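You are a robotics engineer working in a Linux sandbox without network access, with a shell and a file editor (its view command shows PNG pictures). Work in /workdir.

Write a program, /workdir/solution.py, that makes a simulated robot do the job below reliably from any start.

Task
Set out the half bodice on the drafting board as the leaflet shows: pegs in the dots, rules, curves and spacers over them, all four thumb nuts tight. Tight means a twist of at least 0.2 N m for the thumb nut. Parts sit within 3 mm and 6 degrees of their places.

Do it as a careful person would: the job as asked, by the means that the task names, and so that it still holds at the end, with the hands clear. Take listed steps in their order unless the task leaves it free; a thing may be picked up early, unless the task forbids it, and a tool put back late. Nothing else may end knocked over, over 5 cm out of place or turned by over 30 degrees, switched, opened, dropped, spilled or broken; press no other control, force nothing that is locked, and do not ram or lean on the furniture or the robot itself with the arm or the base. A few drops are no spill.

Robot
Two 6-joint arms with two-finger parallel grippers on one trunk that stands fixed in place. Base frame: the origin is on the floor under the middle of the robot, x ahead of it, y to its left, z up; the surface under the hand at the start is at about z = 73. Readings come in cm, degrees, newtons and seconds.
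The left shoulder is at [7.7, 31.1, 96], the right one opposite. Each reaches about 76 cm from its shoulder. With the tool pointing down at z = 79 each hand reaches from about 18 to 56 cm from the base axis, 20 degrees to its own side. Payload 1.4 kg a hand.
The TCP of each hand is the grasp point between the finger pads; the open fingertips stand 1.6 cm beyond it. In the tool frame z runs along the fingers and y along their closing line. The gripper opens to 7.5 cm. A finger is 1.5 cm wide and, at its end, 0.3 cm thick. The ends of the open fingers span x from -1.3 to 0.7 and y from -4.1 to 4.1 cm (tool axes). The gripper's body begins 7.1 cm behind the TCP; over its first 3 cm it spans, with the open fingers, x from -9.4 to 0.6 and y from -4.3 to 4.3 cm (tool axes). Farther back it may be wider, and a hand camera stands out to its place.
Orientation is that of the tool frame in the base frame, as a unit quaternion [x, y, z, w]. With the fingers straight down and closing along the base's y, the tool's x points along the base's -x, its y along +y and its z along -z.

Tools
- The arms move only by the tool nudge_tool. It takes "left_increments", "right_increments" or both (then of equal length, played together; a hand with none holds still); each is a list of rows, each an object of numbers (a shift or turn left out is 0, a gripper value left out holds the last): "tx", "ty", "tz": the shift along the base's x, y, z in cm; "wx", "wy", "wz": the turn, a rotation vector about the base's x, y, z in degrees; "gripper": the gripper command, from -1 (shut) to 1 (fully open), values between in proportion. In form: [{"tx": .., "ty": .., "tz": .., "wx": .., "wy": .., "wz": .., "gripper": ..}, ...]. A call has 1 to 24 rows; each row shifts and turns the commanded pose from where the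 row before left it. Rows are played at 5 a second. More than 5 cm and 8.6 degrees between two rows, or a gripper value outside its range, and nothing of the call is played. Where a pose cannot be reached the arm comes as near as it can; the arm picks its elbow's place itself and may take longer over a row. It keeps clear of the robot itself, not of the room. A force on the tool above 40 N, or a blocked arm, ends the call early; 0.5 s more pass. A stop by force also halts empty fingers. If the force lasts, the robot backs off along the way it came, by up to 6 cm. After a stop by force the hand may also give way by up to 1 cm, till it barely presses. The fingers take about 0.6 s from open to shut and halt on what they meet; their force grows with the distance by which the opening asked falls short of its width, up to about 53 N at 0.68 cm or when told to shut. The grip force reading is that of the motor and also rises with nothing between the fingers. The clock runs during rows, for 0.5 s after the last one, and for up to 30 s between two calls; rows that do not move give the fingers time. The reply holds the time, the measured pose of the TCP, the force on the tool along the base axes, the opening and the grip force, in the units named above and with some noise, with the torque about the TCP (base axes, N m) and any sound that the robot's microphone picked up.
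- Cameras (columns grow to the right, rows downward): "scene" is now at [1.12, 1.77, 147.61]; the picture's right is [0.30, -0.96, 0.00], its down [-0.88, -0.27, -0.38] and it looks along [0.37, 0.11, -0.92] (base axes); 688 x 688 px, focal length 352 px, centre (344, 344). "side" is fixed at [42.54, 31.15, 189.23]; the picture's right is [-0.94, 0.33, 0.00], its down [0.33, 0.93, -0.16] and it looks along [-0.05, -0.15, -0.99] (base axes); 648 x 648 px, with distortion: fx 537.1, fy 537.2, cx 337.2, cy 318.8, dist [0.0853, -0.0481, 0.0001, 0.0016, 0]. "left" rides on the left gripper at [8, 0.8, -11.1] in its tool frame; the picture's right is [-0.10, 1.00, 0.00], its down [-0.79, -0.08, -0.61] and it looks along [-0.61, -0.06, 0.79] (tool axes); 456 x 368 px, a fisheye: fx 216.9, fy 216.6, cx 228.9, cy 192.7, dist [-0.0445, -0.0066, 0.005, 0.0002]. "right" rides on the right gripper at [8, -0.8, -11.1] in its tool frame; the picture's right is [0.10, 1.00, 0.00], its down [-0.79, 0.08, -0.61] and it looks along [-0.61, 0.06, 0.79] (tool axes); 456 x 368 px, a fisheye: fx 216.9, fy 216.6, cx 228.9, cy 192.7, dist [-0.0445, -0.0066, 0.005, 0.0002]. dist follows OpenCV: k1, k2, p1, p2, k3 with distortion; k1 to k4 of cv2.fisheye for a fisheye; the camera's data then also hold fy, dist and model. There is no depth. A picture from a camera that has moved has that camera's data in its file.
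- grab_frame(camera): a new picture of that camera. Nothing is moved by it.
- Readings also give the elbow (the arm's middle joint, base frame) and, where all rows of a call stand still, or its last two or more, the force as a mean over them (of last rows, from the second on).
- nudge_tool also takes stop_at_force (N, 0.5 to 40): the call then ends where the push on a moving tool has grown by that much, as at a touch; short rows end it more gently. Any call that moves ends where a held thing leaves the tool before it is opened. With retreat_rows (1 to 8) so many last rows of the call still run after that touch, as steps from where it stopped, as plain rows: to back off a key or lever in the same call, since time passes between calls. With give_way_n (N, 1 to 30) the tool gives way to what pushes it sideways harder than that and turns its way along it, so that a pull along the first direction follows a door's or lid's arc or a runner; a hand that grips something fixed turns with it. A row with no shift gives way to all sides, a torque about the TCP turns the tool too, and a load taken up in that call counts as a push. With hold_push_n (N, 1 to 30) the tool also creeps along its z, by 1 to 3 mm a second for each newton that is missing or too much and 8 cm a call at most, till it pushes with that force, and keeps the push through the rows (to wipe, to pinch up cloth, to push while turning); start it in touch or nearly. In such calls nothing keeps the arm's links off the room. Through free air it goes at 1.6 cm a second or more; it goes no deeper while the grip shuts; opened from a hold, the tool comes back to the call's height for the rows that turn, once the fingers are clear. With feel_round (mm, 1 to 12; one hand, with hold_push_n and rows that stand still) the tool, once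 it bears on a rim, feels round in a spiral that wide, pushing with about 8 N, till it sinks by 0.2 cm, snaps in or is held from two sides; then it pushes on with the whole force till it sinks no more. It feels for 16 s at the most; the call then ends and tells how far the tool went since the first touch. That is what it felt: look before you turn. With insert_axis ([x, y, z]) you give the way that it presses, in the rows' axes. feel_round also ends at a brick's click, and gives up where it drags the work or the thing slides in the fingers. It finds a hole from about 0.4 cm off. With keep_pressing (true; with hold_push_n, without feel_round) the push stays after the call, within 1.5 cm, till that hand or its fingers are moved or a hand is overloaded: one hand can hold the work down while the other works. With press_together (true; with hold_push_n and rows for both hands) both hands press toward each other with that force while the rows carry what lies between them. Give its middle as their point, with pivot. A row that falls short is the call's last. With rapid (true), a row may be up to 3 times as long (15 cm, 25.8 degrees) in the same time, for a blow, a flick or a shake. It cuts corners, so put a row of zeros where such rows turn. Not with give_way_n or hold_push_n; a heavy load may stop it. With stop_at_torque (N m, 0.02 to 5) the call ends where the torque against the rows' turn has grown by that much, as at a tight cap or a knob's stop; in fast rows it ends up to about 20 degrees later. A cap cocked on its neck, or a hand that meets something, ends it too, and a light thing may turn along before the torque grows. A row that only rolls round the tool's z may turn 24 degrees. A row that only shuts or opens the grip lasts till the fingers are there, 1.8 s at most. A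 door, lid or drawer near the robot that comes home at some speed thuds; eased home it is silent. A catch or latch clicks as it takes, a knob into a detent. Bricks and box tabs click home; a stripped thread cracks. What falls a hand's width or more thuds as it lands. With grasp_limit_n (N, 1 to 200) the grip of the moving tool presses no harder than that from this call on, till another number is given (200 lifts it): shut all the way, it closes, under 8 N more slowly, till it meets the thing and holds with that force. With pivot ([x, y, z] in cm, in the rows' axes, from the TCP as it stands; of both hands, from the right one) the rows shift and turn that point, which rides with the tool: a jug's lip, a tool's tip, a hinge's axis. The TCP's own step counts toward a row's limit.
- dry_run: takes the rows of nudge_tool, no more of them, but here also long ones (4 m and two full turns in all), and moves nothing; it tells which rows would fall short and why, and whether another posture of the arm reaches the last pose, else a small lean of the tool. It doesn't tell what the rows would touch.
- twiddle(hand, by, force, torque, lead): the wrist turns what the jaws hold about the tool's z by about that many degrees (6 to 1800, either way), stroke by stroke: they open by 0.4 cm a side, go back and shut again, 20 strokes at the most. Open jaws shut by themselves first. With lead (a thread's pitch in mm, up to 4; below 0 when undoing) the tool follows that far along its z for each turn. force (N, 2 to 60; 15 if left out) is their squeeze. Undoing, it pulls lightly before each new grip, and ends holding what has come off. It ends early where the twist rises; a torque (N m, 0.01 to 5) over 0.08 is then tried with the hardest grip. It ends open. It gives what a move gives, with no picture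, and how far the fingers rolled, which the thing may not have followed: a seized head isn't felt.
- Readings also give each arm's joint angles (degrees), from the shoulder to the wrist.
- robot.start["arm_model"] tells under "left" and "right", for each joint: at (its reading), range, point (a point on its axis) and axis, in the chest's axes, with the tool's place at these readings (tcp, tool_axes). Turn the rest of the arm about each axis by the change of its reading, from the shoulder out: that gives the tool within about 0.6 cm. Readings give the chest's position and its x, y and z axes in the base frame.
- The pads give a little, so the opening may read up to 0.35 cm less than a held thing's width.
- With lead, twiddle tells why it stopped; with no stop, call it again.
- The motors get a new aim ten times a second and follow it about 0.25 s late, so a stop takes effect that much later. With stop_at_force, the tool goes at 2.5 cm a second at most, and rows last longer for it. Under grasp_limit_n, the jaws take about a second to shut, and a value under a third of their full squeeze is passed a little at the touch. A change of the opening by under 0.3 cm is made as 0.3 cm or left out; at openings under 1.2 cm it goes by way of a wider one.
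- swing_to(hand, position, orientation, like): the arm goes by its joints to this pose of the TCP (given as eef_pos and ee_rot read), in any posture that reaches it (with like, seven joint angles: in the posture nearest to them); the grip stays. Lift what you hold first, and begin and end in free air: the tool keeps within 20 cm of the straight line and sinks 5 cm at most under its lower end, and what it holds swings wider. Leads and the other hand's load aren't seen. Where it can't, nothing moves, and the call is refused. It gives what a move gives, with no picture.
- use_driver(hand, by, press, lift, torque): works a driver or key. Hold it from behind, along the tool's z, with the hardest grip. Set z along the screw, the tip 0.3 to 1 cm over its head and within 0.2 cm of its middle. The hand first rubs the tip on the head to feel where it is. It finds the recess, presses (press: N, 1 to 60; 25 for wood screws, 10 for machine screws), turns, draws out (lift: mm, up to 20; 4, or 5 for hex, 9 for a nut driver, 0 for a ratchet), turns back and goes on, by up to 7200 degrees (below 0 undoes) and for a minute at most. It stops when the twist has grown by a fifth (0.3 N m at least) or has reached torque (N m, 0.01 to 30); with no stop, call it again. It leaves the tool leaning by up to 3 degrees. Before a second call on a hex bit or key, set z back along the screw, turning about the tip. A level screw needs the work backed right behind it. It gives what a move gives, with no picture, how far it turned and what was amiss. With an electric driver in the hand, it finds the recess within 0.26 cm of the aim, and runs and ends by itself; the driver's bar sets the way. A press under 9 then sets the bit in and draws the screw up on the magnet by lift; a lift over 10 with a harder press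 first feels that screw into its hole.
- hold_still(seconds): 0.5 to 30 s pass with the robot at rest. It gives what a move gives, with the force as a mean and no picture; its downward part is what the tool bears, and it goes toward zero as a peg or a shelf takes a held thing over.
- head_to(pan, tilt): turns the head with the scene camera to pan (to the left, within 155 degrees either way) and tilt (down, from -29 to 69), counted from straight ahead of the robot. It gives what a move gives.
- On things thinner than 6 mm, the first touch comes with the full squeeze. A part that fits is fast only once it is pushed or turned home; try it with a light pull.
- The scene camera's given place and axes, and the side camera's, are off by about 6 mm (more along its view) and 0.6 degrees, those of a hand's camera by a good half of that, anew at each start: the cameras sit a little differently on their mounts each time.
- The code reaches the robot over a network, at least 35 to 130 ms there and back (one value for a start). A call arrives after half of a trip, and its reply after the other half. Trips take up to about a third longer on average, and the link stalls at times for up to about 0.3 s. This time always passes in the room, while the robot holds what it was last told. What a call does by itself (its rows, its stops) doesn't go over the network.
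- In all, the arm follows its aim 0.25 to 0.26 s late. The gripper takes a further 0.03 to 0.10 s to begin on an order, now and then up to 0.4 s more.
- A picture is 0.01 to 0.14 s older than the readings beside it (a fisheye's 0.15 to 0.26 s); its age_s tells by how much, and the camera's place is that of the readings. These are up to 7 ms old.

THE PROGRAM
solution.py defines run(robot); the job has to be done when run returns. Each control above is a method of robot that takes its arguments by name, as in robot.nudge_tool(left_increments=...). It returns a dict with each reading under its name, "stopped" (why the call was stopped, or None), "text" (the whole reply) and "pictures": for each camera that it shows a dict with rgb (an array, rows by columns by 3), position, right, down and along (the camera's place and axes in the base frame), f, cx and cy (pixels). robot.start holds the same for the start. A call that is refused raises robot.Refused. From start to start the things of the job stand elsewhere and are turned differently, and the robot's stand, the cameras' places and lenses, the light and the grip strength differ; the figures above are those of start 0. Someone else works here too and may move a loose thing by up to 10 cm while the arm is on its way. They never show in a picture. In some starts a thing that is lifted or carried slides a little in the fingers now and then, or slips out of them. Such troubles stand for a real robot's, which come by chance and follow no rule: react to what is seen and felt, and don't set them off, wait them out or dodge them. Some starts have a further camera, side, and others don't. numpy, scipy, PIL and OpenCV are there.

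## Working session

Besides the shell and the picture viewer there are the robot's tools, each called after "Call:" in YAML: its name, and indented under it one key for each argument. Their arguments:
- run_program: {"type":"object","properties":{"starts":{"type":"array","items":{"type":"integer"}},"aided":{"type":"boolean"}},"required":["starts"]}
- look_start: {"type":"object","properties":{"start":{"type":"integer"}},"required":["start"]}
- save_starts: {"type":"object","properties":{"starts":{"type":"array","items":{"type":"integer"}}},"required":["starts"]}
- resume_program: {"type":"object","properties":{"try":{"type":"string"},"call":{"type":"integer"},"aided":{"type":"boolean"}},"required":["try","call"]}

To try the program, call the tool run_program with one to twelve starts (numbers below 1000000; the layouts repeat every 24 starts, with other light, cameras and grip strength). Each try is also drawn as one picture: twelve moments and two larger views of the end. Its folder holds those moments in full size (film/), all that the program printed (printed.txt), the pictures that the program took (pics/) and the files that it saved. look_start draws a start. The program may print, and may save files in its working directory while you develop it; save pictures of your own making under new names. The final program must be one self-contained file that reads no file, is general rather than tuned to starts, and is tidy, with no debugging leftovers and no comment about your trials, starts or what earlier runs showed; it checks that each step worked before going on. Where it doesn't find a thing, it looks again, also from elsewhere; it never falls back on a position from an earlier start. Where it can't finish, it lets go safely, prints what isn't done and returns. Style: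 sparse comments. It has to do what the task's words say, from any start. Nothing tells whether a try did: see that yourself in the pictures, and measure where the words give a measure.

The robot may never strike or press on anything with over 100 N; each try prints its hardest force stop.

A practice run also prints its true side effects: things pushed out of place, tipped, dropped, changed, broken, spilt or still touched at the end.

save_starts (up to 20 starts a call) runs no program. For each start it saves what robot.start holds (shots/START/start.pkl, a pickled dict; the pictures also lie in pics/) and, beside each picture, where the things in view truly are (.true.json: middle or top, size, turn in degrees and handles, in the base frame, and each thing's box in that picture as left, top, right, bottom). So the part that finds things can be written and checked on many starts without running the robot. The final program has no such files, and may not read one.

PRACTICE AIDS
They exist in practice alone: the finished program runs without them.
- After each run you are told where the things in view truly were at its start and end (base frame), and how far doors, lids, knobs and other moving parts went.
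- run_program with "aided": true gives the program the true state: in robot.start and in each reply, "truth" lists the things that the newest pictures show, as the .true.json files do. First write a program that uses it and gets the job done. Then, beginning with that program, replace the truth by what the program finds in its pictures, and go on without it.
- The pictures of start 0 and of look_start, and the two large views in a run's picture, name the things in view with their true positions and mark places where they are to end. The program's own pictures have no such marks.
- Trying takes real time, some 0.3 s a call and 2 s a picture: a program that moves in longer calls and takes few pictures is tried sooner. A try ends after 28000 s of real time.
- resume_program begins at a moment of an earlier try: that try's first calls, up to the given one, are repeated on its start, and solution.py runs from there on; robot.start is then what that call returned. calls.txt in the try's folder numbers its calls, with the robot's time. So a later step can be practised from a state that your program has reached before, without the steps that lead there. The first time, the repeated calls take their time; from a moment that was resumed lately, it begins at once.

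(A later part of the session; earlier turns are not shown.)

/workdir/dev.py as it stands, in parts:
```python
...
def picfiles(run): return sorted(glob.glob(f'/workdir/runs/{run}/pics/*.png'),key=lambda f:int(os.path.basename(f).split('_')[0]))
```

Call:
run_program:
  starts: [132,133,134,135,136,137,138,139,140,141]

```text
start 132: the program ran to its end; ended at 2332 s after 1167 calls; force stops 0; side effects: none; picture: runs/049_start132/film.png
truly, at the start (base frame, cm): drafting board middle [33.0, 17.5, 75.9], turned -89.0 degrees; brass peg middle [52.4, 35.2, 75.8], turned 89.0 degrees; brass peg middle [52.3, 31.2, 75.8], turned 89.0 degrees; brass peg middle [52.2, 27.2, 75.8], turned 89.0 degrees; brass peg middle [52.1, 23.2, 75.8], turned 89.0 degrees; brass peg middle [52.0, 19.2, 75.8], turned 89.0 degrees; blue centre line rule middle [36.5, 46.1, 73.4], turned 0.0 degrees; red armhole line rule middle [33.0, 55.9, 73.4], turned 0.0 degrees; green side seam rule middle [29.8, -11.1, 73.4], turned 3.0 degrees; yellow chest line rule middle [34.3, 50.5, 73.4], turned 180.0 degrees; orange waist line rule middle [33.4, 62.7, 73.4], turned 172.0 degrees; purple neckline curve middle [22.2, -24.1, 73.4], turned -80.0 degrees; teal shoulder rule middle [49.7, -27.3, 73.4], turned 13.0 degrees; pink armhole curve middle [35.5, -26.3, 73.4], turned -93.0 degrees; black spacer middle [53.9, 6.9, 73.4], turned 47.0 degrees; black spacer middle [52.3, 1.3, 73.4], turned -101.0 degrees
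truly, at the end (base frame, cm): drafting board middle [33.0, 17.5, 75.9], turned -89.0 degrees; brass peg middle [25.7, 35.1, 76.0], turned -165.0 degrees; brass peg middle [45.1, 15.1, 76.0], turned 74.0 degrees; brass peg middle [44.8, 30.4, 76.0], turned 85.0 degrees; brass peg middle [25.9, 25.0, 76.0], turned -14.0 degrees; brass peg middle [26.1, 14.8, 76.0], turned -14.0 degrees; blue centre line rule middle [45.1, 13.8, 75.6], turned -89.0 degrees; red armhole line rule middle [25.9, 25.0, 75.6], turned -89.0 degrees; green side seam rule middle [22.4, 5.8, 75.6], turned -81.0 degrees; yellow chest line rule middle [33.1, 15.0, 76.4], turned -179.0 degrees; orange waist line rule middle [34.5, -2.9, 76.4], turned -179.0 degrees; purple neckline curve middle [40.4, 34.1, 76.4], turned -89.0 degrees; teal shoulder rule middle [30.7, 36.5, 77.2], turned 15.0 degrees; pink armhole curve middle [23.5, 19.9, 77.2], turned -90.0 degrees; black spacer middle [35.9, 37.9, 75.6], turned 68.0 degrees; black spacer middle [25.7, 35.1, 76.4], turned -3.0 degrees
The half bodice is set out and its nuts are tight.

start 133: the program ran to its end; ended at 2509 s after 1292 calls; force stops 0; side effects: none; picture: runs/049_start133/film.png
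truly, at the start (base frame, cm): drafting board middle [35.8, 24.0, 75.9], turned -89.0 degrees; brass peg middle [57.6, 37.9, 75.8], turned 91.0 degrees; brass peg middle [57.6, 33.9, 75.8], turned 91.0 degrees; brass peg middle [57.7, 29.9, 75.8], turned 91.0 degrees; brass peg middle [57.8, 25.9, 75.8], turned 91.0 degrees; brass peg middle [57.9, 21.9, 75.8], turned 91.0 degrees; blue centre line rule middle [42.4, 50.8, 73.4], turned 0.0 degrees; red armhole line rule middle [39.9, 61.6, 73.4], turned 0.0 degrees; green side seam rule middle [32.7, -4.9, 73.4], turned -1.0 degrees; yellow chest line rule middle [38.3, 56.7, 73.4], turned 180.0 degrees; orange waist line rule middle [36.1, 67.2, 73.4], turned 179.0 degrees; purple neckline curve middle [31.0, -18.5, 73.4], turned 8.0 degrees; teal shoulder rule middle [57.9, -28.2, 73.4], turned 139.0 degrees; pink armhole curve middle [44.6, -16.4, 73.4], turned -88.0 degrees; black spacer middle [55.6, 12.6, 73.4], turned 85.0 degrees; black spacer middle [62.8, 27.3, 73.4], turned 20.0 degrees
truly, at the end (base frame, cm): drafting board middle [35.7, 24.0, 75.9], turned -90.0 degrees; brass peg middle [28.6, 31.6, 76.0], turned -15.0 degrees; brass peg middle [28.6, 41.7, 76.0], turned 135.0 degrees; brass peg middle [47.7, 36.8, 76.0], turned 106.0 degrees; brass peg middle [47.8, 21.5, 76.0], turned 75.0 degrees; brass peg middle [28.7, 21.4, 76.0], turned -44.0 degrees; blue centre line rule middle [47.8, 20.3, 75.6], turned -90.0 degrees; red armhole line rule middle [28.7, 31.6, 75.6], turned 91.0 degrees; green side seam rule middle [25.0, 12.4, 75.6], turned -81.0 degrees; yellow chest line rule middle [35.8, 21.4, 76.4], turned -179.0 degrees; orange waist line rule middle [37.0, 3.7, 76.4], turned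 -179.0 degrees; purple neckline curve middle [43.2, 40.5, 76.4], turned -90.0 degrees; teal shoulder rule middle [33.6, 43.1, 77.2], turned -166.0 degrees; pink armhole curve middle [26.1, 26.5, 77.2], turned -89.0 degrees; black spacer middle [38.8, 44.4, 75.6], turned 126.0 degrees; black spacer middle [28.6, 31.6, 76.4], turned 94.0 degrees
Trying again for the thumb nut at the waist point: the fingers missed the nut.
Trying again for the thumb nut at the waist point: the fingers missed the nut.
Trying again for the thumb nut at the under point: the hand could not swing round the nut.
The half bodice is set out and its nuts are tight.

start 134: the program ran to its end; ended at 2449 s after 1214 calls; force stops 0; side effects: none; picture: runs/049_start134/film.png
truly, at the start (base frame, cm): drafting board middle [34.5, 16.7, 75.9], turned -92.0 degrees; brass peg middle [53.5, 40.0, 75.8], turned 90.0 degrees; brass peg middle [53.5, 36.0, 75.8], turned 90.0 degrees; brass peg middle [53.5, 32.0, 75.8], turned 90.0 degrees; brass peg middle [53.5, 28.0, 75.8], turned 90.0 degrees; brass peg middle [53.5, 24.0, 75.8], turned 90.0 degrees; blue centre line rule middle [38.7, 46.4, 73.4], turned 0.0 degrees; red armhole line rule middle [30.7, 68.8, 73.4], turned 19.0 degrees; green side seam rule middle [31.2, -12.1, 73.4], turned -1.0 degrees; yellow chest line rule middle [35.0, 51.1, 73.4], turned 180.0 degrees; orange waist line rule middle [31.7, 58.9, 73.4], turned 3.0 degrees; purple neckline curve middle [22.5, -24.6, 73.4], turned -92.0 degrees; teal shoulder rule middle [45.8, -17.8, 73.4], turned -98.0 degrees; pink armhole curve middle [35.3, -26.3, 73.4], turned -81.0 degrees; black spacer middle [58.3, 36.2, 73.4], turned -85.0 degrees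; black spacer middle [60.2, -11.8, 73.4], turned -26.0 degrees
truly, at the end (base frame, cm): drafting board middle [34.5, 16.7, 75.9], turned -92.0 degrees; brass peg middle [46.4, 13.8, 76.0], turned 41.0 degrees; brass peg middle [46.9, 29.0, 76.0], turned 43.0 degrees; brass peg middle [28.0, 34.6, 76.0], turned 13.0 degrees; brass peg middle [27.7, 24.5, 76.0], turned 13.0 degrees; brass peg middle [27.4, 14.3, 76.0], turned -17.0 degrees; blue centre line rule middle [46.4, 12.6, 75.6], turned -92.0 degrees; red armhole line rule middle [27.6, 24.4, 75.6], turned -92.0 degrees; green side seam rule middle [23.3, 5.5, 75.6], turned 96.0 degrees; yellow chest line rule middle [34.5, 14.1, 76.4], turned 178.0 degrees; orange waist line rule middle [35.0, -3.6, 76.4], turned -1.0 degrees; purple neckline curve middle [42.6, 33.0, 76.4], turned -92.0 degrees; teal shoulder rule middle [33.0, 35.8, 77.2], turned -168.0 degrees; pink armhole curve middle [25.0, 19.5, 77.2], turned -92.0 degrees; black spacer middle [27.7, 24.5, 76.4], turned -63.0 degrees; black spacer middle [28.0, 34.7, 76.4], turned 80.0 degrees
Trying again for the thumb nut at the under point: the hand could not swing round the nut.
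The half bodice is set out and its nuts are tight.

start 135: the program ran to its end; ended at 2824 s after 1519 calls; force stops 0; side effects: none; picture: runs/049_start135/film.png
truly, at the start (base frame, cm): drafting board middle [31.3, 12.5, 75.9], turned -90.0 degrees; brass peg middle [56.9, 34.8, 75.8], turned 85.0 degrees; brass peg middle [56.5, 30.9, 75.8], turned 85.0 degrees; brass peg middle [56.2, 26.9, 75.8], turned 85.0 degrees; brass peg middle [55.8, 22.9, 75.8], turned 85.0 degrees; brass peg middle [55.4, 18.9, 75.8], turned 85.0 degrees; blue centre line rule middle [36.5, 40.5, 73.4], turned 0.0 degrees; red armhole line rule middle [38.6, 50.8, 73.4], turned -3.0 degrees; green side seam rule middle [28.2, -17.4, 73.4], turned 8.0 degrees; yellow chest line rule middle [33.2, 45.4, 73.4], turned -179.0 degrees; orange waist line rule middle [35.9, 59.2, 73.4], turned -13.0 degrees; purple neckline curve middle [24.7, -31.6, 73.4], turned -103.0 degrees; teal shoulder rule middle [45.2, -25.2, 73.4], turned -73.0 degrees; pink armhole curve middle [45.8, -37.8, 73.4], turned 3.0 degrees; black spacer middle [56.9, 9.4, 73.4], turned -74.0 degrees; black spacer middle [53.6, 13.5, 73.4], turned 8.0 degrees
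truly, at the end (base frame, cm): drafting board middle [31.3, 12.6, 75.9], turned -90.0 degrees; brass peg middle [24.2, 10.0, 76.0], turned -75.0 degrees; brass peg middle [43.4, 25.2, 76.0], turned 172.0 degrees; brass peg middle [24.3, 20.3, 76.0], turned -75.0 degrees; brass peg middle [24.4, 30.4, 76.0], turned -165.0 degrees; brass peg middle [43.3, 9.9, 76.0], turned 52.0 degrees; blue centre line rule middle [43.2, 8.7, 75.6], turned -90.0 degrees; red armhole line rule middle [24.2, 20.3, 75.6], turned -90.0 degrees; green side seam rule middle [20.4, 1.3, 75.6], turned 98.0 degrees; yellow chest line rule middle [31.3, 10.0, 76.4], turned 180.0 degrees; orange waist line rule middle [32.3, -7.7, 76.4], turned 0.0 degrees; purple neckline curve middle [39.0, 29.1, 76.4], turned -90.0 degrees; teal shoulder rule middle [29.4, 31.7, 77.2], turned 14.0 degrees; pink armhole curve middle [21.8, 15.2, 77.2], turned -90.0 degrees; black spacer middle [24.3, 20.3, 76.4], turned -126.0 degrees; black spacer middle [34.5, 32.8, 75.6], turned -80.0 degrees
The half bodice is set out and its nuts are tight.
Trying again to withdraw: the left arm was stopped on its way: None.

start 136: the program ran to its end; ended at 2465 s after 1286 calls; force stops 0; side effects: none; picture: runs/049_start136/film.png
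truly, at the start (base frame, cm): drafting board middle [31.7, 7.4, 75.9], turned -90.0 degrees; brass peg middle [51.6, 30.4, 75.8], turned 88.0 degrees; brass peg middle [51.5, 26.4, 75.8], turned 88.0 degrees; brass peg middle [51.4, 22.4, 75.8], turned 88.0 degrees; brass peg middle [51.3, 18.4, 75.8], turned 88.0 degrees; brass peg middle [51.2, 14.4, 75.8], turned 88.0 degrees; blue centre line rule middle [36.3, 36.8, 73.4], turned 1.0 degrees; red armhole line rule middle [30.4, 49.7, 73.4], turned 2.0 degrees; green side seam rule middle [31.8, -19.8, 73.4], turned 1.0 degrees; yellow chest line rule middle [35.6, 41.8, 73.4], turned 178.0 degrees; orange waist line rule middle [36.5, 57.3, 73.4], turned 14.0 degrees; purple neckline curve middle [25.4, -34.9, 73.4], turned -105.0 degrees; teal shoulder rule middle [54.9, -41.0, 73.4], turned -8.0 degrees; pink armhole curve middle [37.4, -32.4, 73.4], turned -90.0 degrees; black spacer middle [56.3, -1.7, 73.4], turned -174.0 degrees; black spacer middle [56.2, 3.0, 73.4], turned -1.0 degrees
truly, at the end (base frame, cm): drafting board middle [31.7, 7.4, 75.9], turned -90.0 degrees; brass peg middle [43.8, 20.1, 76.0], turned 56.0 degrees; brass peg middle [43.8, 4.9, 76.0], turned 33.0 degrees; brass peg middle [24.7, 25.2, 76.0], turned -45.0 degrees; brass peg middle [24.7, 4.9, 76.0], turned 95.0 degrees; brass peg middle [24.7, 15.1, 76.0], turned 127.0 degrees; blue centre line rule middle [43.7, 3.6, 75.6], turned -90.0 degrees; red armhole line rule middle [24.6, 15.1, 75.6], turned -90.0 degrees; green side seam rule middle [20.8, -3.9, 75.6], turned 98.0 degrees; yellow chest line rule middle [31.8, 4.8, 76.4], turned 180.0 degrees; orange waist line rule middle [32.9, -12.9, 76.4], turned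 0.0 degrees; purple neckline curve middle [39.3, 23.9, 76.4], turned -90.0 degrees; teal shoulder rule middle [29.7, 26.5, 77.2], turned 14.0 degrees; pink armhole curve middle [22.1, 10.0, 77.2], turned -90.0 degrees; black spacer middle [24.7, 25.3, 76.4], turned -102.0 degrees; black spacer middle [24.7, 15.1, 76.4], turned 70.0 degrees
The half bodice is set out and its nuts are tight.

start 137: the program ran to its end; ended at 2475 s after 1212 calls; force stops 0; side effects: none; picture: runs/049_start137/film.png
truly, at the start (base frame, cm): drafting board middle [32.5, 13.0, 75.9], turned -91.0 degrees; brass peg middle [53.1, 29.7, 75.8], turned 98.0 degrees; brass peg middle [53.6, 25.7, 75.8], turned 98.0 degrees; brass peg middle [54.2, 21.8, 75.8], turned 98.0 degrees; brass peg middle [54.8, 17.8, 75.8], turned 98.0 degrees; brass peg middle [55.3, 13.8, 75.8], turned 98.0 degrees; blue centre line rule middle [39.2, 40.5, 73.4], turned 1.0 degrees; red armhole line rule middle [31.3, 53.8, 73.4], turned -7.0 degrees; green side seam rule middle [28.0, -14.2, 73.4], turned -1.0 degrees; yellow chest line rule middle [42.6, 47.0, 73.4], turned 179.0 degrees; orange waist line rule middle [33.4, 61.3, 73.4], turned 8.0 degrees; purple neckline curve middle [22.8, -26.9, 73.4], turned -96.0 degrees; teal shoulder rule middle [53.0, -14.3, 73.4], turned 175.0 degrees; pink armhole curve middle [35.1, -31.1, 73.4], turned 89.0 degrees; black spacer middle [55.8, -6.2, 73.4], turned 93.0 degrees; black spacer middle [53.7, 3.5, 73.4], turned 83.0 degrees
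truly, at the end (base frame, cm): drafting board middle [32.5, 13.1, 75.9], turned -91.0 degrees; brass peg middle [44.8, 25.5, 76.0], turned 28.0 degrees; brass peg middle [44.5, 10.2, 76.0], turned 11.0 degrees; brass peg middle [25.9, 31.0, 76.0], turned 64.0 degrees; brass peg middle [25.6, 20.8, 76.0], turned -40.0 degrees; brass peg middle [25.4, 10.7, 76.0], turned -43.0 degrees; blue centre line rule middle [44.5, 9.1, 75.6], turned -91.0 degrees; red armhole line rule middle [25.6, 20.8, 75.6], turned -91.0 degrees; green side seam rule middle [21.4, 1.9, 75.6], turned 97.0 degrees; yellow chest line rule middle [32.5, 10.5, 76.4], turned 179.0 degrees; orange waist line rule middle [33.2, -7.2, 76.4], turned -1.0 degrees; purple neckline curve middle [40.4, 29.4, 76.4], turned -92.0 degrees; teal shoulder rule middle [30.9, 32.2, 77.2], turned -167.0 degrees; pink armhole curve middle [23.0, 15.9, 77.2], turned -92.0 degrees; black spacer middle [25.7, 20.9, 76.4], turned 171.0 degrees; black spacer middle [36.1, 33.3, 75.6], turned 101.0 degrees
Trying again for the spacer at the shoulder point: the spacer is not where it was.
Trying again for the thumb nut at the under point: the nut slipped out of the fingers.
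The half bodice is set out and its nuts are tight.

start 138: the program ran to its end; ended at 2347 s after 1195 calls; force stops 0; side effects: none; picture: runs/049_start138/film.png
truly, at the start (base frame, cm): drafting board middle [31.8, 16.6, 75.9], turned -90.0 degrees; brass peg middle [53.1, 36.5, 75.8], turned 89.0 degrees; brass peg middle [53.0, 32.5, 75.8], turned 89.0 degrees; brass peg middle [52.9, 28.5, 75.8], turned 89.0 degrees; brass peg middle [52.8, 24.5, 75.8], turned 89.0 degrees; brass peg middle [52.7, 20.5, 75.8], turned 89.0 degrees; blue centre line rule middle [35.1, 46.1, 73.4], turned 1.0 degrees; red armhole line rule middle [28.7, 60.4, 73.4], turned -18.0 degrees; green side seam rule middle [31.2, -12.4, 73.4], turned -3.0 degrees; yellow chest line rule middle [35.0, 51.1, 73.4], turned 180.0 degrees; orange waist line rule middle [35.8, 70.7, 73.4], turned -13.0 degrees; purple neckline curve middle [22.0, -22.6, 73.4], turned -85.0 degrees; teal shoulder rule middle [49.8, -19.5, 73.4], turned 91.0 degrees; pink armhole curve middle [35.0, -25.0, 73.4], turned -83.0 degrees; black spacer middle [53.6, 50.8, 73.4], turned 158.0 degrees; black spacer middle [57.0, 9.8, 73.4], turned 83.0 degrees
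truly, at the end (base frame, cm): drafting board middle [31.7, 16.6, 75.9], turned -90.0 degrees; brass peg middle [43.8, 29.3, 76.0], turned 15.0 degrees; brass peg middle [43.8, 14.0, 76.0], turned -9.0 degrees; brass peg middle [24.8, 14.1, 76.0], turned -45.0 degrees; brass peg middle [24.7, 34.4, 76.0], turned -135.0 degrees; brass peg middle [24.8, 24.3, 76.0], turned 105.0 degrees; blue centre line rule middle [43.8, 12.8, 75.6], turned -90.0 degrees; red armhole line rule middle [24.8, 24.3, 75.6], turned -90.0 degrees; green side seam rule middle [20.9, 5.2, 75.6], turned -82.0 degrees; yellow chest line rule middle [31.8, 14.1, 76.4], turned -180.0 degrees; orange waist line rule middle [32.9, -3.7, 76.4], turned -180.0 degrees; purple neckline curve middle [39.3, 33.1, 76.4], turned -91.0 degrees; teal shoulder rule middle [29.8, 35.6, 77.2], turned 14.0 degrees; pink armhole curve middle [22.3, 19.2, 77.2], turned -90.0 degrees; black spacer middle [34.9, 37.0, 75.6], turned 150.0 degrees; black spacer middle [24.7, 24.2, 76.4], turned 24.0 degrees
The half bodice is set out and its nuts are tight.

start 139: the program ran to its end; ended at 2665 s after 1339 calls; force stops 0; side effects: none; picture: runs/049_start139/film.png
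truly, at the start (base frame, cm): drafting board middle [33.5, 17.0, 75.9], turned -90.0 degrees; brass peg middle [52.9, 38.1, 75.8], turned 88.0 degrees; brass peg middle [52.7, 34.1, 75.8], turned 88.0 degrees; brass peg middle [52.6, 30.1, 75.8], turned 88.0 degrees; brass peg middle [52.4, 26.1, 75.8], turned 88.0 degrees; brass peg middle [52.3, 22.1, 75.8], turned 88.0 degrees; blue centre line rule middle [37.8, 44.2, 73.4], turned -2.0 degrees; red armhole line rule middle [36.6, 57.7, 73.4], turned 2.0 degrees; green side seam rule middle [32.3, -11.2, 73.4], turned -3.0 degrees; yellow chest line rule middle [30.0, 51.2, 73.4], turned -180.0 degrees; orange waist line rule middle [38.0, 66.3, 73.4], turned 166.0 degrees; purple neckline curve middle [25.6, -27.0, 73.4], turned -80.0 degrees; teal shoulder rule middle [50.4, -21.4, 73.4], turned -11.0 degrees; pink armhole curve middle [37.8, -22.1, 73.4], turned -88.0 degrees; black spacer middle [53.9, 13.8, 73.4], turned 130.0 degrees; black spacer middle [51.2, -12.2, 73.4], turned -117.0 degrees
truly, at the end (base frame, cm): drafting board middle [33.4, 17.0, 75.9], turned -90.0 degrees; brass peg middle [45.6, 29.8, 76.0], turned 45.0 degrees; brass peg middle [45.5, 14.5, 76.0], turned -7.0 degrees; brass peg middle [26.5, 14.5, 76.0], turned -26.0 degrees; brass peg middle [26.5, 24.7, 76.0], turned 135.0 degrees; brass peg middle [26.5, 34.9, 76.0], turned -166.0 degrees; blue centre line rule middle [45.5, 13.3, 75.6], turned -90.0 degrees; red armhole line rule middle [26.5, 24.7, 75.6], turned -91.0 degrees; green side seam rule middle [22.7, 5.6, 75.6], turned -82.0 degrees; yellow chest line rule middle [33.5, 14.5, 76.4], turned 180.0 degrees; orange waist line rule middle [34.6, -3.2,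 76.4], turned -180.0 degrees; purple neckline curve middle [41.1, 33.5, 76.4], turned -91.0 degrees; teal shoulder rule middle [31.5, 36.1, 77.2], turned 14.0 degrees; pink armhole curve middle [24.0, 19.6, 77.2], turned -90.0 degrees; black spacer middle [36.6, 37.3, 75.6], turned 45.0 degrees; black spacer middle [26.5, 34.9, 76.4], turned 11.0 degrees
Trying again for the thumb nut at the waist point: the nut slipped out of the fingers.
The half bodice is set out and its nuts are tight.

start 140: the program ran to its end; ended at 2562 s after 1326 calls; force stops 1, the hardest at 40 N; side effects: none; picture: runs/049_start140/film.png
truly, at the start (base frame, cm): drafting board middle [32.4, 21.8, 75.9], turned -91.0 degrees; brass peg middle [52.4, 43.5, 75.8], turned 91.0 degrees; brass peg middle [52.4, 39.5, 75.8], turned 91.0 degrees; brass peg middle [52.5, 35.5, 75.8], turned 91.0 degrees; brass peg middle [52.6, 31.5, 75.8], turned 91.0 degrees; brass peg middle [52.7, 27.5, 75.8], turned 91.0 degrees; blue centre line rule middle [39.1, 51.1, 73.4], turned 3.0 degrees; red armhole line rule middle [35.4, 61.1, 73.4], turned 1.0 degrees; green side seam rule middle [27.6, -5.5, 73.4], turned 1.0 degrees; yellow chest line rule middle [31.4, 56.5, 73.4], turned -179.0 degrees; orange waist line rule middle [40.1, 71.6, 73.4], turned -27.0 degrees; purple neckline curve middle [23.2, -18.0, 73.4], turned -90.0 degrees; teal shoulder rule middle [55.6, -24.6, 73.4], turned -63.0 degrees; pink armhole curve middle [35.9, -23.5, 73.4], turned -86.0 degrees; black spacer middle [59.0, 30.8, 73.4], turned -133.0 degrees; black spacer middle [57.5, 36.7, 73.4], turned -12.0 degrees
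truly, at the end (base frame, cm): drafting board middle [32.3, 21.8, 75.9], turned -92.0 degrees; brass peg middle [25.3, 19.5, 76.0], turned 4.0 degrees; brass peg middle [25.6, 29.6, 76.0], turned 43.0 degrees; brass peg middle [25.8, 39.8, 76.0], turned -152.0 degrees; brass peg middle [44.7, 34.2, 76.0], turned 104.0 degrees; brass peg middle [44.3, 18.9, 76.0], turned 74.0 degrees; blue centre line rule middle [44.2, 17.6, 75.6], turned -92.0 degrees; red armhole line rule middle [25.5, 29.6, 75.6], turned 88.0 degrees; green side seam rule middle [21.2, 10.7, 75.6], turned -83.0 degrees; yellow chest line rule middle [32.3, 19.2, 76.4], turned 178.0 degrees; orange waist line rule middle [33.0, 1.5, 76.4], turned 178.0 degrees; purple neckline curve middle [40.3, 38.0, 76.4], turned -92.0 degrees; teal shoulder rule middle [30.8, 40.9, 77.2], turned 12.0 degrees; pink armhole curve middle [22.9, 24.7, 77.2], turned -92.0 degrees; black spacer middle [25.5, 29.6, 76.4], turned -135.0 degrees; black spacer middle [36.0, 42.0, 75.6], turned 169.0 degrees
Trying again for the thumb nut at the waist point: the hand could not swing round the nut.
Trying again for the thumb nut at the waist point: the fingers missed the nut.
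Trying again for the thumb nut at the nape point: the nut is not where it was.
The half bodice is set out and its nuts are tight.

start 141: the program ran to its end; ended at 2035 s after 1018 calls; force stops 0; side effects: none; picture: runs/049_start141/film.png
truly, at the start (base frame, cm): drafting board middle [33.7, 28.3, 75.9], turned -87.0 degrees; brass peg middle [53.5, 50.0, 75.8], turned 90.0 degrees; brass peg middle [53.5, 46.0, 75.8], turned 90.0 degrees; brass peg middle [53.5, 42.0, 75.8], turned 90.0 degrees; brass peg middle [53.5, 38.0, 75.8], turned 90.0 degrees; brass peg middle [53.5, 34.0, 75.8], turned 90.0 degrees; blue centre line rule middle [39.2, 55.7, 73.4], turned 0.0 degrees; red armhole line rule middle [29.1, 68.9, 73.4], turned -5.0 degrees; green side seam rule middle [31.9, -1.0, 73.4], turned -3.0 degrees; yellow chest line rule middle [37.0, 62.7, 73.4], turned -178.0 degrees; orange waist line rule middle [29.7, 80.2, 73.4], turned -162.0 degrees; purple neckline curve middle [26.2, -10.0, 73.4], turned -91.0 degrees; teal shoulder rule middle [47.3, -17.2, 73.4], turned 110.0 degrees; pink armhole curve middle [38.1, -13.7, 73.4], turned -90.0 degrees; black spacer middle [52.9, 28.6, 73.4], turned 84.0 degrees; black spacer middle [57.3, 27.1, 73.4], turned 166.0 degrees
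truly, at the end (base frame, cm): drafting board middle [33.7, 28.3, 75.9], turned -87.0 degrees; brass peg middle [26.9, 25.4, 76.0], turned 138.0 degrees; brass peg middle [26.4, 35.6, 76.0], turned -162.0 degrees; brass peg middle [25.9, 45.7, 76.0], turned -132.0 degrees; brass peg middle [45.1, 41.5, 76.0], turned 18.0 degrees; brass peg middle [45.9, 26.4, 76.0], turned 156.0 degrees; blue centre line rule middle [45.9, 25.1, 75.6], turned -87.0 degrees; red armhole line rule middle [26.4, 35.5, 75.6], turned 93.0 degrees; green side seam rule middle [23.5, 16.4, 75.6], turned -79.0 degrees; yellow chest line rule middle [33.9, 25.8, 76.4], turned -177.0 degrees; orange waist line rule middle [36.1, 8.0, 76.4], turned -177.0 degrees; purple neckline curve middle [40.4, 45.1, 76.5], turned -88.0 degrees; teal shoulder rule middle [47.3, -17.2, 73.4], turned 110.0 degrees; pink armhole curve middle [38.1, -13.7, 73.4], turned -90.0 degrees; black spacer middle [35.8, 48.7, 75.6], turned 167.0 degrees; black spacer middle [26.3, 35.5, 76.4], turned -60.0 degrees
Trying again for the pink part: the pink is not where it was.
Trying again for the pink part: the pink is not where it was.
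Trying again for the pink part: the pink is not where it was.
Trying again for the pink part: the pink is not where it was.
Trying again for the pink part: the pink is not where it was.
Trying again for the pink part: the pink is not where it was.
Trying again for the pink part: the pink is not where it was.
Trying again for the pink part: the pink is not where it was.
Trying again for the pink part: the pink is not where it was.
Trying again for the pink part: the pink is not where it was.
Trying again for the pink part: the pink is not where it was.
Trying again for the pink part: the pink is not where it was.
Trying again for the pink part: the pink is not where it was.
Trying again for the pink part: the pink is not where it was.
Trying again for the pink part: the pink is not where it was.
Trying again for the pink part: the pink is not where it was.
Gave up: the pink part could not be set. Not done: the pink part, the teal part, the thumb nut at the waist point, the thumb nut at the side point, the thumb nut at the nape point, the thumb nut at the under point.
```

```bash
cd /workdir; for d in runs/049_*; do echo "== $d"; cat $d/printed.txt; done
```

```text
== runs/049_start132
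The half bodice is set out and its nuts are tight.
== runs/049_start133
Trying again for the thumb nut at the waist point: the fingers missed the nut.
Trying again for the thumb nut at the waist point: the fingers missed the nut.
Trying again for the thumb nut at the under point: the hand could not swing round the nut.
The half bodice is set out and its nuts are tight.
== runs/049_start134
Trying again for the thumb nut at the under point: the hand could not swing round the nut.
The half bodice is set out and its nuts are tight.
== runs/049_start135
The half bodice is set out and its nuts are tight.
Trying again to withdraw: the left arm was stopped on its way: None.
== runs/049_start136
The half bodice is set out and its nuts are tight.
== runs/049_start137
Trying again for the spacer at the shoulder point: the spacer is not where it was.
Trying again for the thumb nut at the under point: the nut slipped out of the fingers.
The half bodice is set out and its nuts are tight.
== runs/049_start138
The half bodice is set out and its nuts are tight.
== runs/049_start139
Trying again for the thumb nut at the waist point: the nut slipped out of the fingers.
The half bodice is set out and its nuts are tight.
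== runs/049_start140
Trying again for the thumb nut at the waist point: the hand could not swing round the nut.
Trying again for the thumb nut at the waist point: the fingers missed the nut.
Trying again for the thumb nut at the nape point: the nut is not where it was.
The half bodice is set out and its nuts are tight.
== runs/049_start141
Trying again for the pink part: the pink is not where it was.
Trying again for the pink part: the pink is not where it was.
Trying again for the pink part: the pink is not where it was.
Trying again for the pink part: the pink is not where it was.
Trying again for the pink part: the pink is not where it was.
Trying again for the pink part: the pink is not where it was.
Trying again for the pink part: the pink is not where it was.
Trying again for the pink part: the pink is not where it was.
Trying again for the pink part: the pink is not where it was.
Trying again for the pink part: the pink is not where it was.
Trying again for the pink part: the pink is not where it was.
Trying again for the pink part: the pink is not where it was.
Trying again for the pink part: the pink is not where it was.
Trying again for the pink part: the pink is not where it was.
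Trying again for the pink part: the pink is not where it was.
Trying again for the pink part: the pink is not where it was.
Gave up: the pink part could not be set. Not done: the pink part, the teal part, the thumb nut at the waist point, the thumb nut at the side point, the thumb nut at the nape point, the thumb nut at the under point.
```

```bash
cd /workdir; cmp solution.py solution_049.py && echo same; python3 - <<'E'
from dev import *
run='049_start141'
C=[l.split() for l in open(f'runs/{run}/calls.txt')];g=[int(c[0]) for c in C if c[3]=='grab_frame']
F=picfiles(run)[-len(g):]
sc=[i for i,f in enumerate(F) if 'scene' in f]
print([(g[i],os.path.basename(F[i])) for i in sc])
print([(g[i],os.path.basename(F[i])) for i in range(len(F)) if 560<g[i]<740])
E
```

```text
same
[(4, '005_scene.png'), (112, '139_scene.png'), (687, '742_scene.png'), (710, '766_scene.png'), (733, '790_scene.png'), (756, '813_scene.png'), (779, '836_scene.png'), (802, '859_scene.png'), (825, '882_scene.png'), (848, '905_scene.png'), (871, '928_scene.png'), (894, '951_scene.png'), (917, '974_scene.png'), (940, '997_scene.png'), (963, '1020_scene.png'), (986, '1043_scene.png'), (1009, '1066_scene.png')]
[(563, '615_left.png'), (567, '619_left.png'), (569, '621_left.png'), (572, '624_left.png'), (584, '636_left.png'), (587, '639_left.png'), (594, '647_left.png'), (597, '650_left.png'), (609, '662_left.png'), (612, '665_left.png'), (614, '667_left.png'), (618, '671_left.png'), (628, '682_left.png'), (631, '685_left.png'), (635, '689_left.png'), (639, '693_left.png'), (645, '699_left.png'), (649, '703_left.png'), (651, '705_left.png'), (664, '718_left.png'), (668, '723_left.png'), (670, '725_left.png'), (677, '732_right.png'), (680, '735_right.png'), (684, '739_right.png'), (687, '742_scene.png'), (691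, '746_left.png'), (693, '748_left.png'), (700, '755_right.png'), (703, '758_right.png'), (707, '762_right.png'), (710, '766_scene.png'), (714, '770_left.png'), (716, '772_left.png'), (723, '779_right.png'), (726, '782_right.png'), (730, '786_right.png'), (733, '790_scene.png'), (737, '794_left.png'), (739, '796_left.png')]
```

```bash
cd /workdir; ls runs/049_start141 | head; ls runs/049_start141/pics | sed -n '1,5p'; ls runs/049_start141/pics | grep png | wc -l; cat runs/049_start141/printed.txt | head -50; wc -l src/*.py solution.py
```

```text
calls.txt
film
film.png
pics
printed.txt
solution.py
000_left.json
000_left.png
000_right.json
000_right.png
000_scene.json
226
Trying again for the pink part: the pink is not where it was.
Trying again for the pink part: the pink is not where it was.
Trying again for the pink part: the pink is not where it was.
Trying again for the pink part: the pink is not where it was.
Trying again for the pink part: the pink is not where it was.
Trying again for the pink part: the pink is not where it was.
Trying again for the pink part: the pink is not where it was.
Trying again for the pink part: the pink is not where it was.
Trying again for the pink part: the pink is not where it was.
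Trying again for the pink part: the pink is not where it was.
Trying again for the pink part: the pink is not where it was.
Trying again for the pink part: the pink is not where it was.
Trying again for the pink part: the pink is not where it was.
Trying again for the pink part: the pink is not where it was.
Trying again for the pink part: the pink is not where it was.
Trying again for the pink part: the pink is not where it was.
Gave up: the pink part could not be set. Not done: the pink part, the teal part, the thumb nut at the waist point, the thumb nut at the side point, the thumb nut at the nape point, the thumb nut at the under point.
   143 src/a_geom.py
    96 src/b_kin.py
   179 src/c_parts.py
   268 src/d_pic.py
   230 src/e_arm.py
   371 src/f_table.py
   274 src/g_plan.py
   353 src/h_stock.py
   430 src/i_hands.py
    89 src/j_job.py
  2387 solution.py
  4820 total
```

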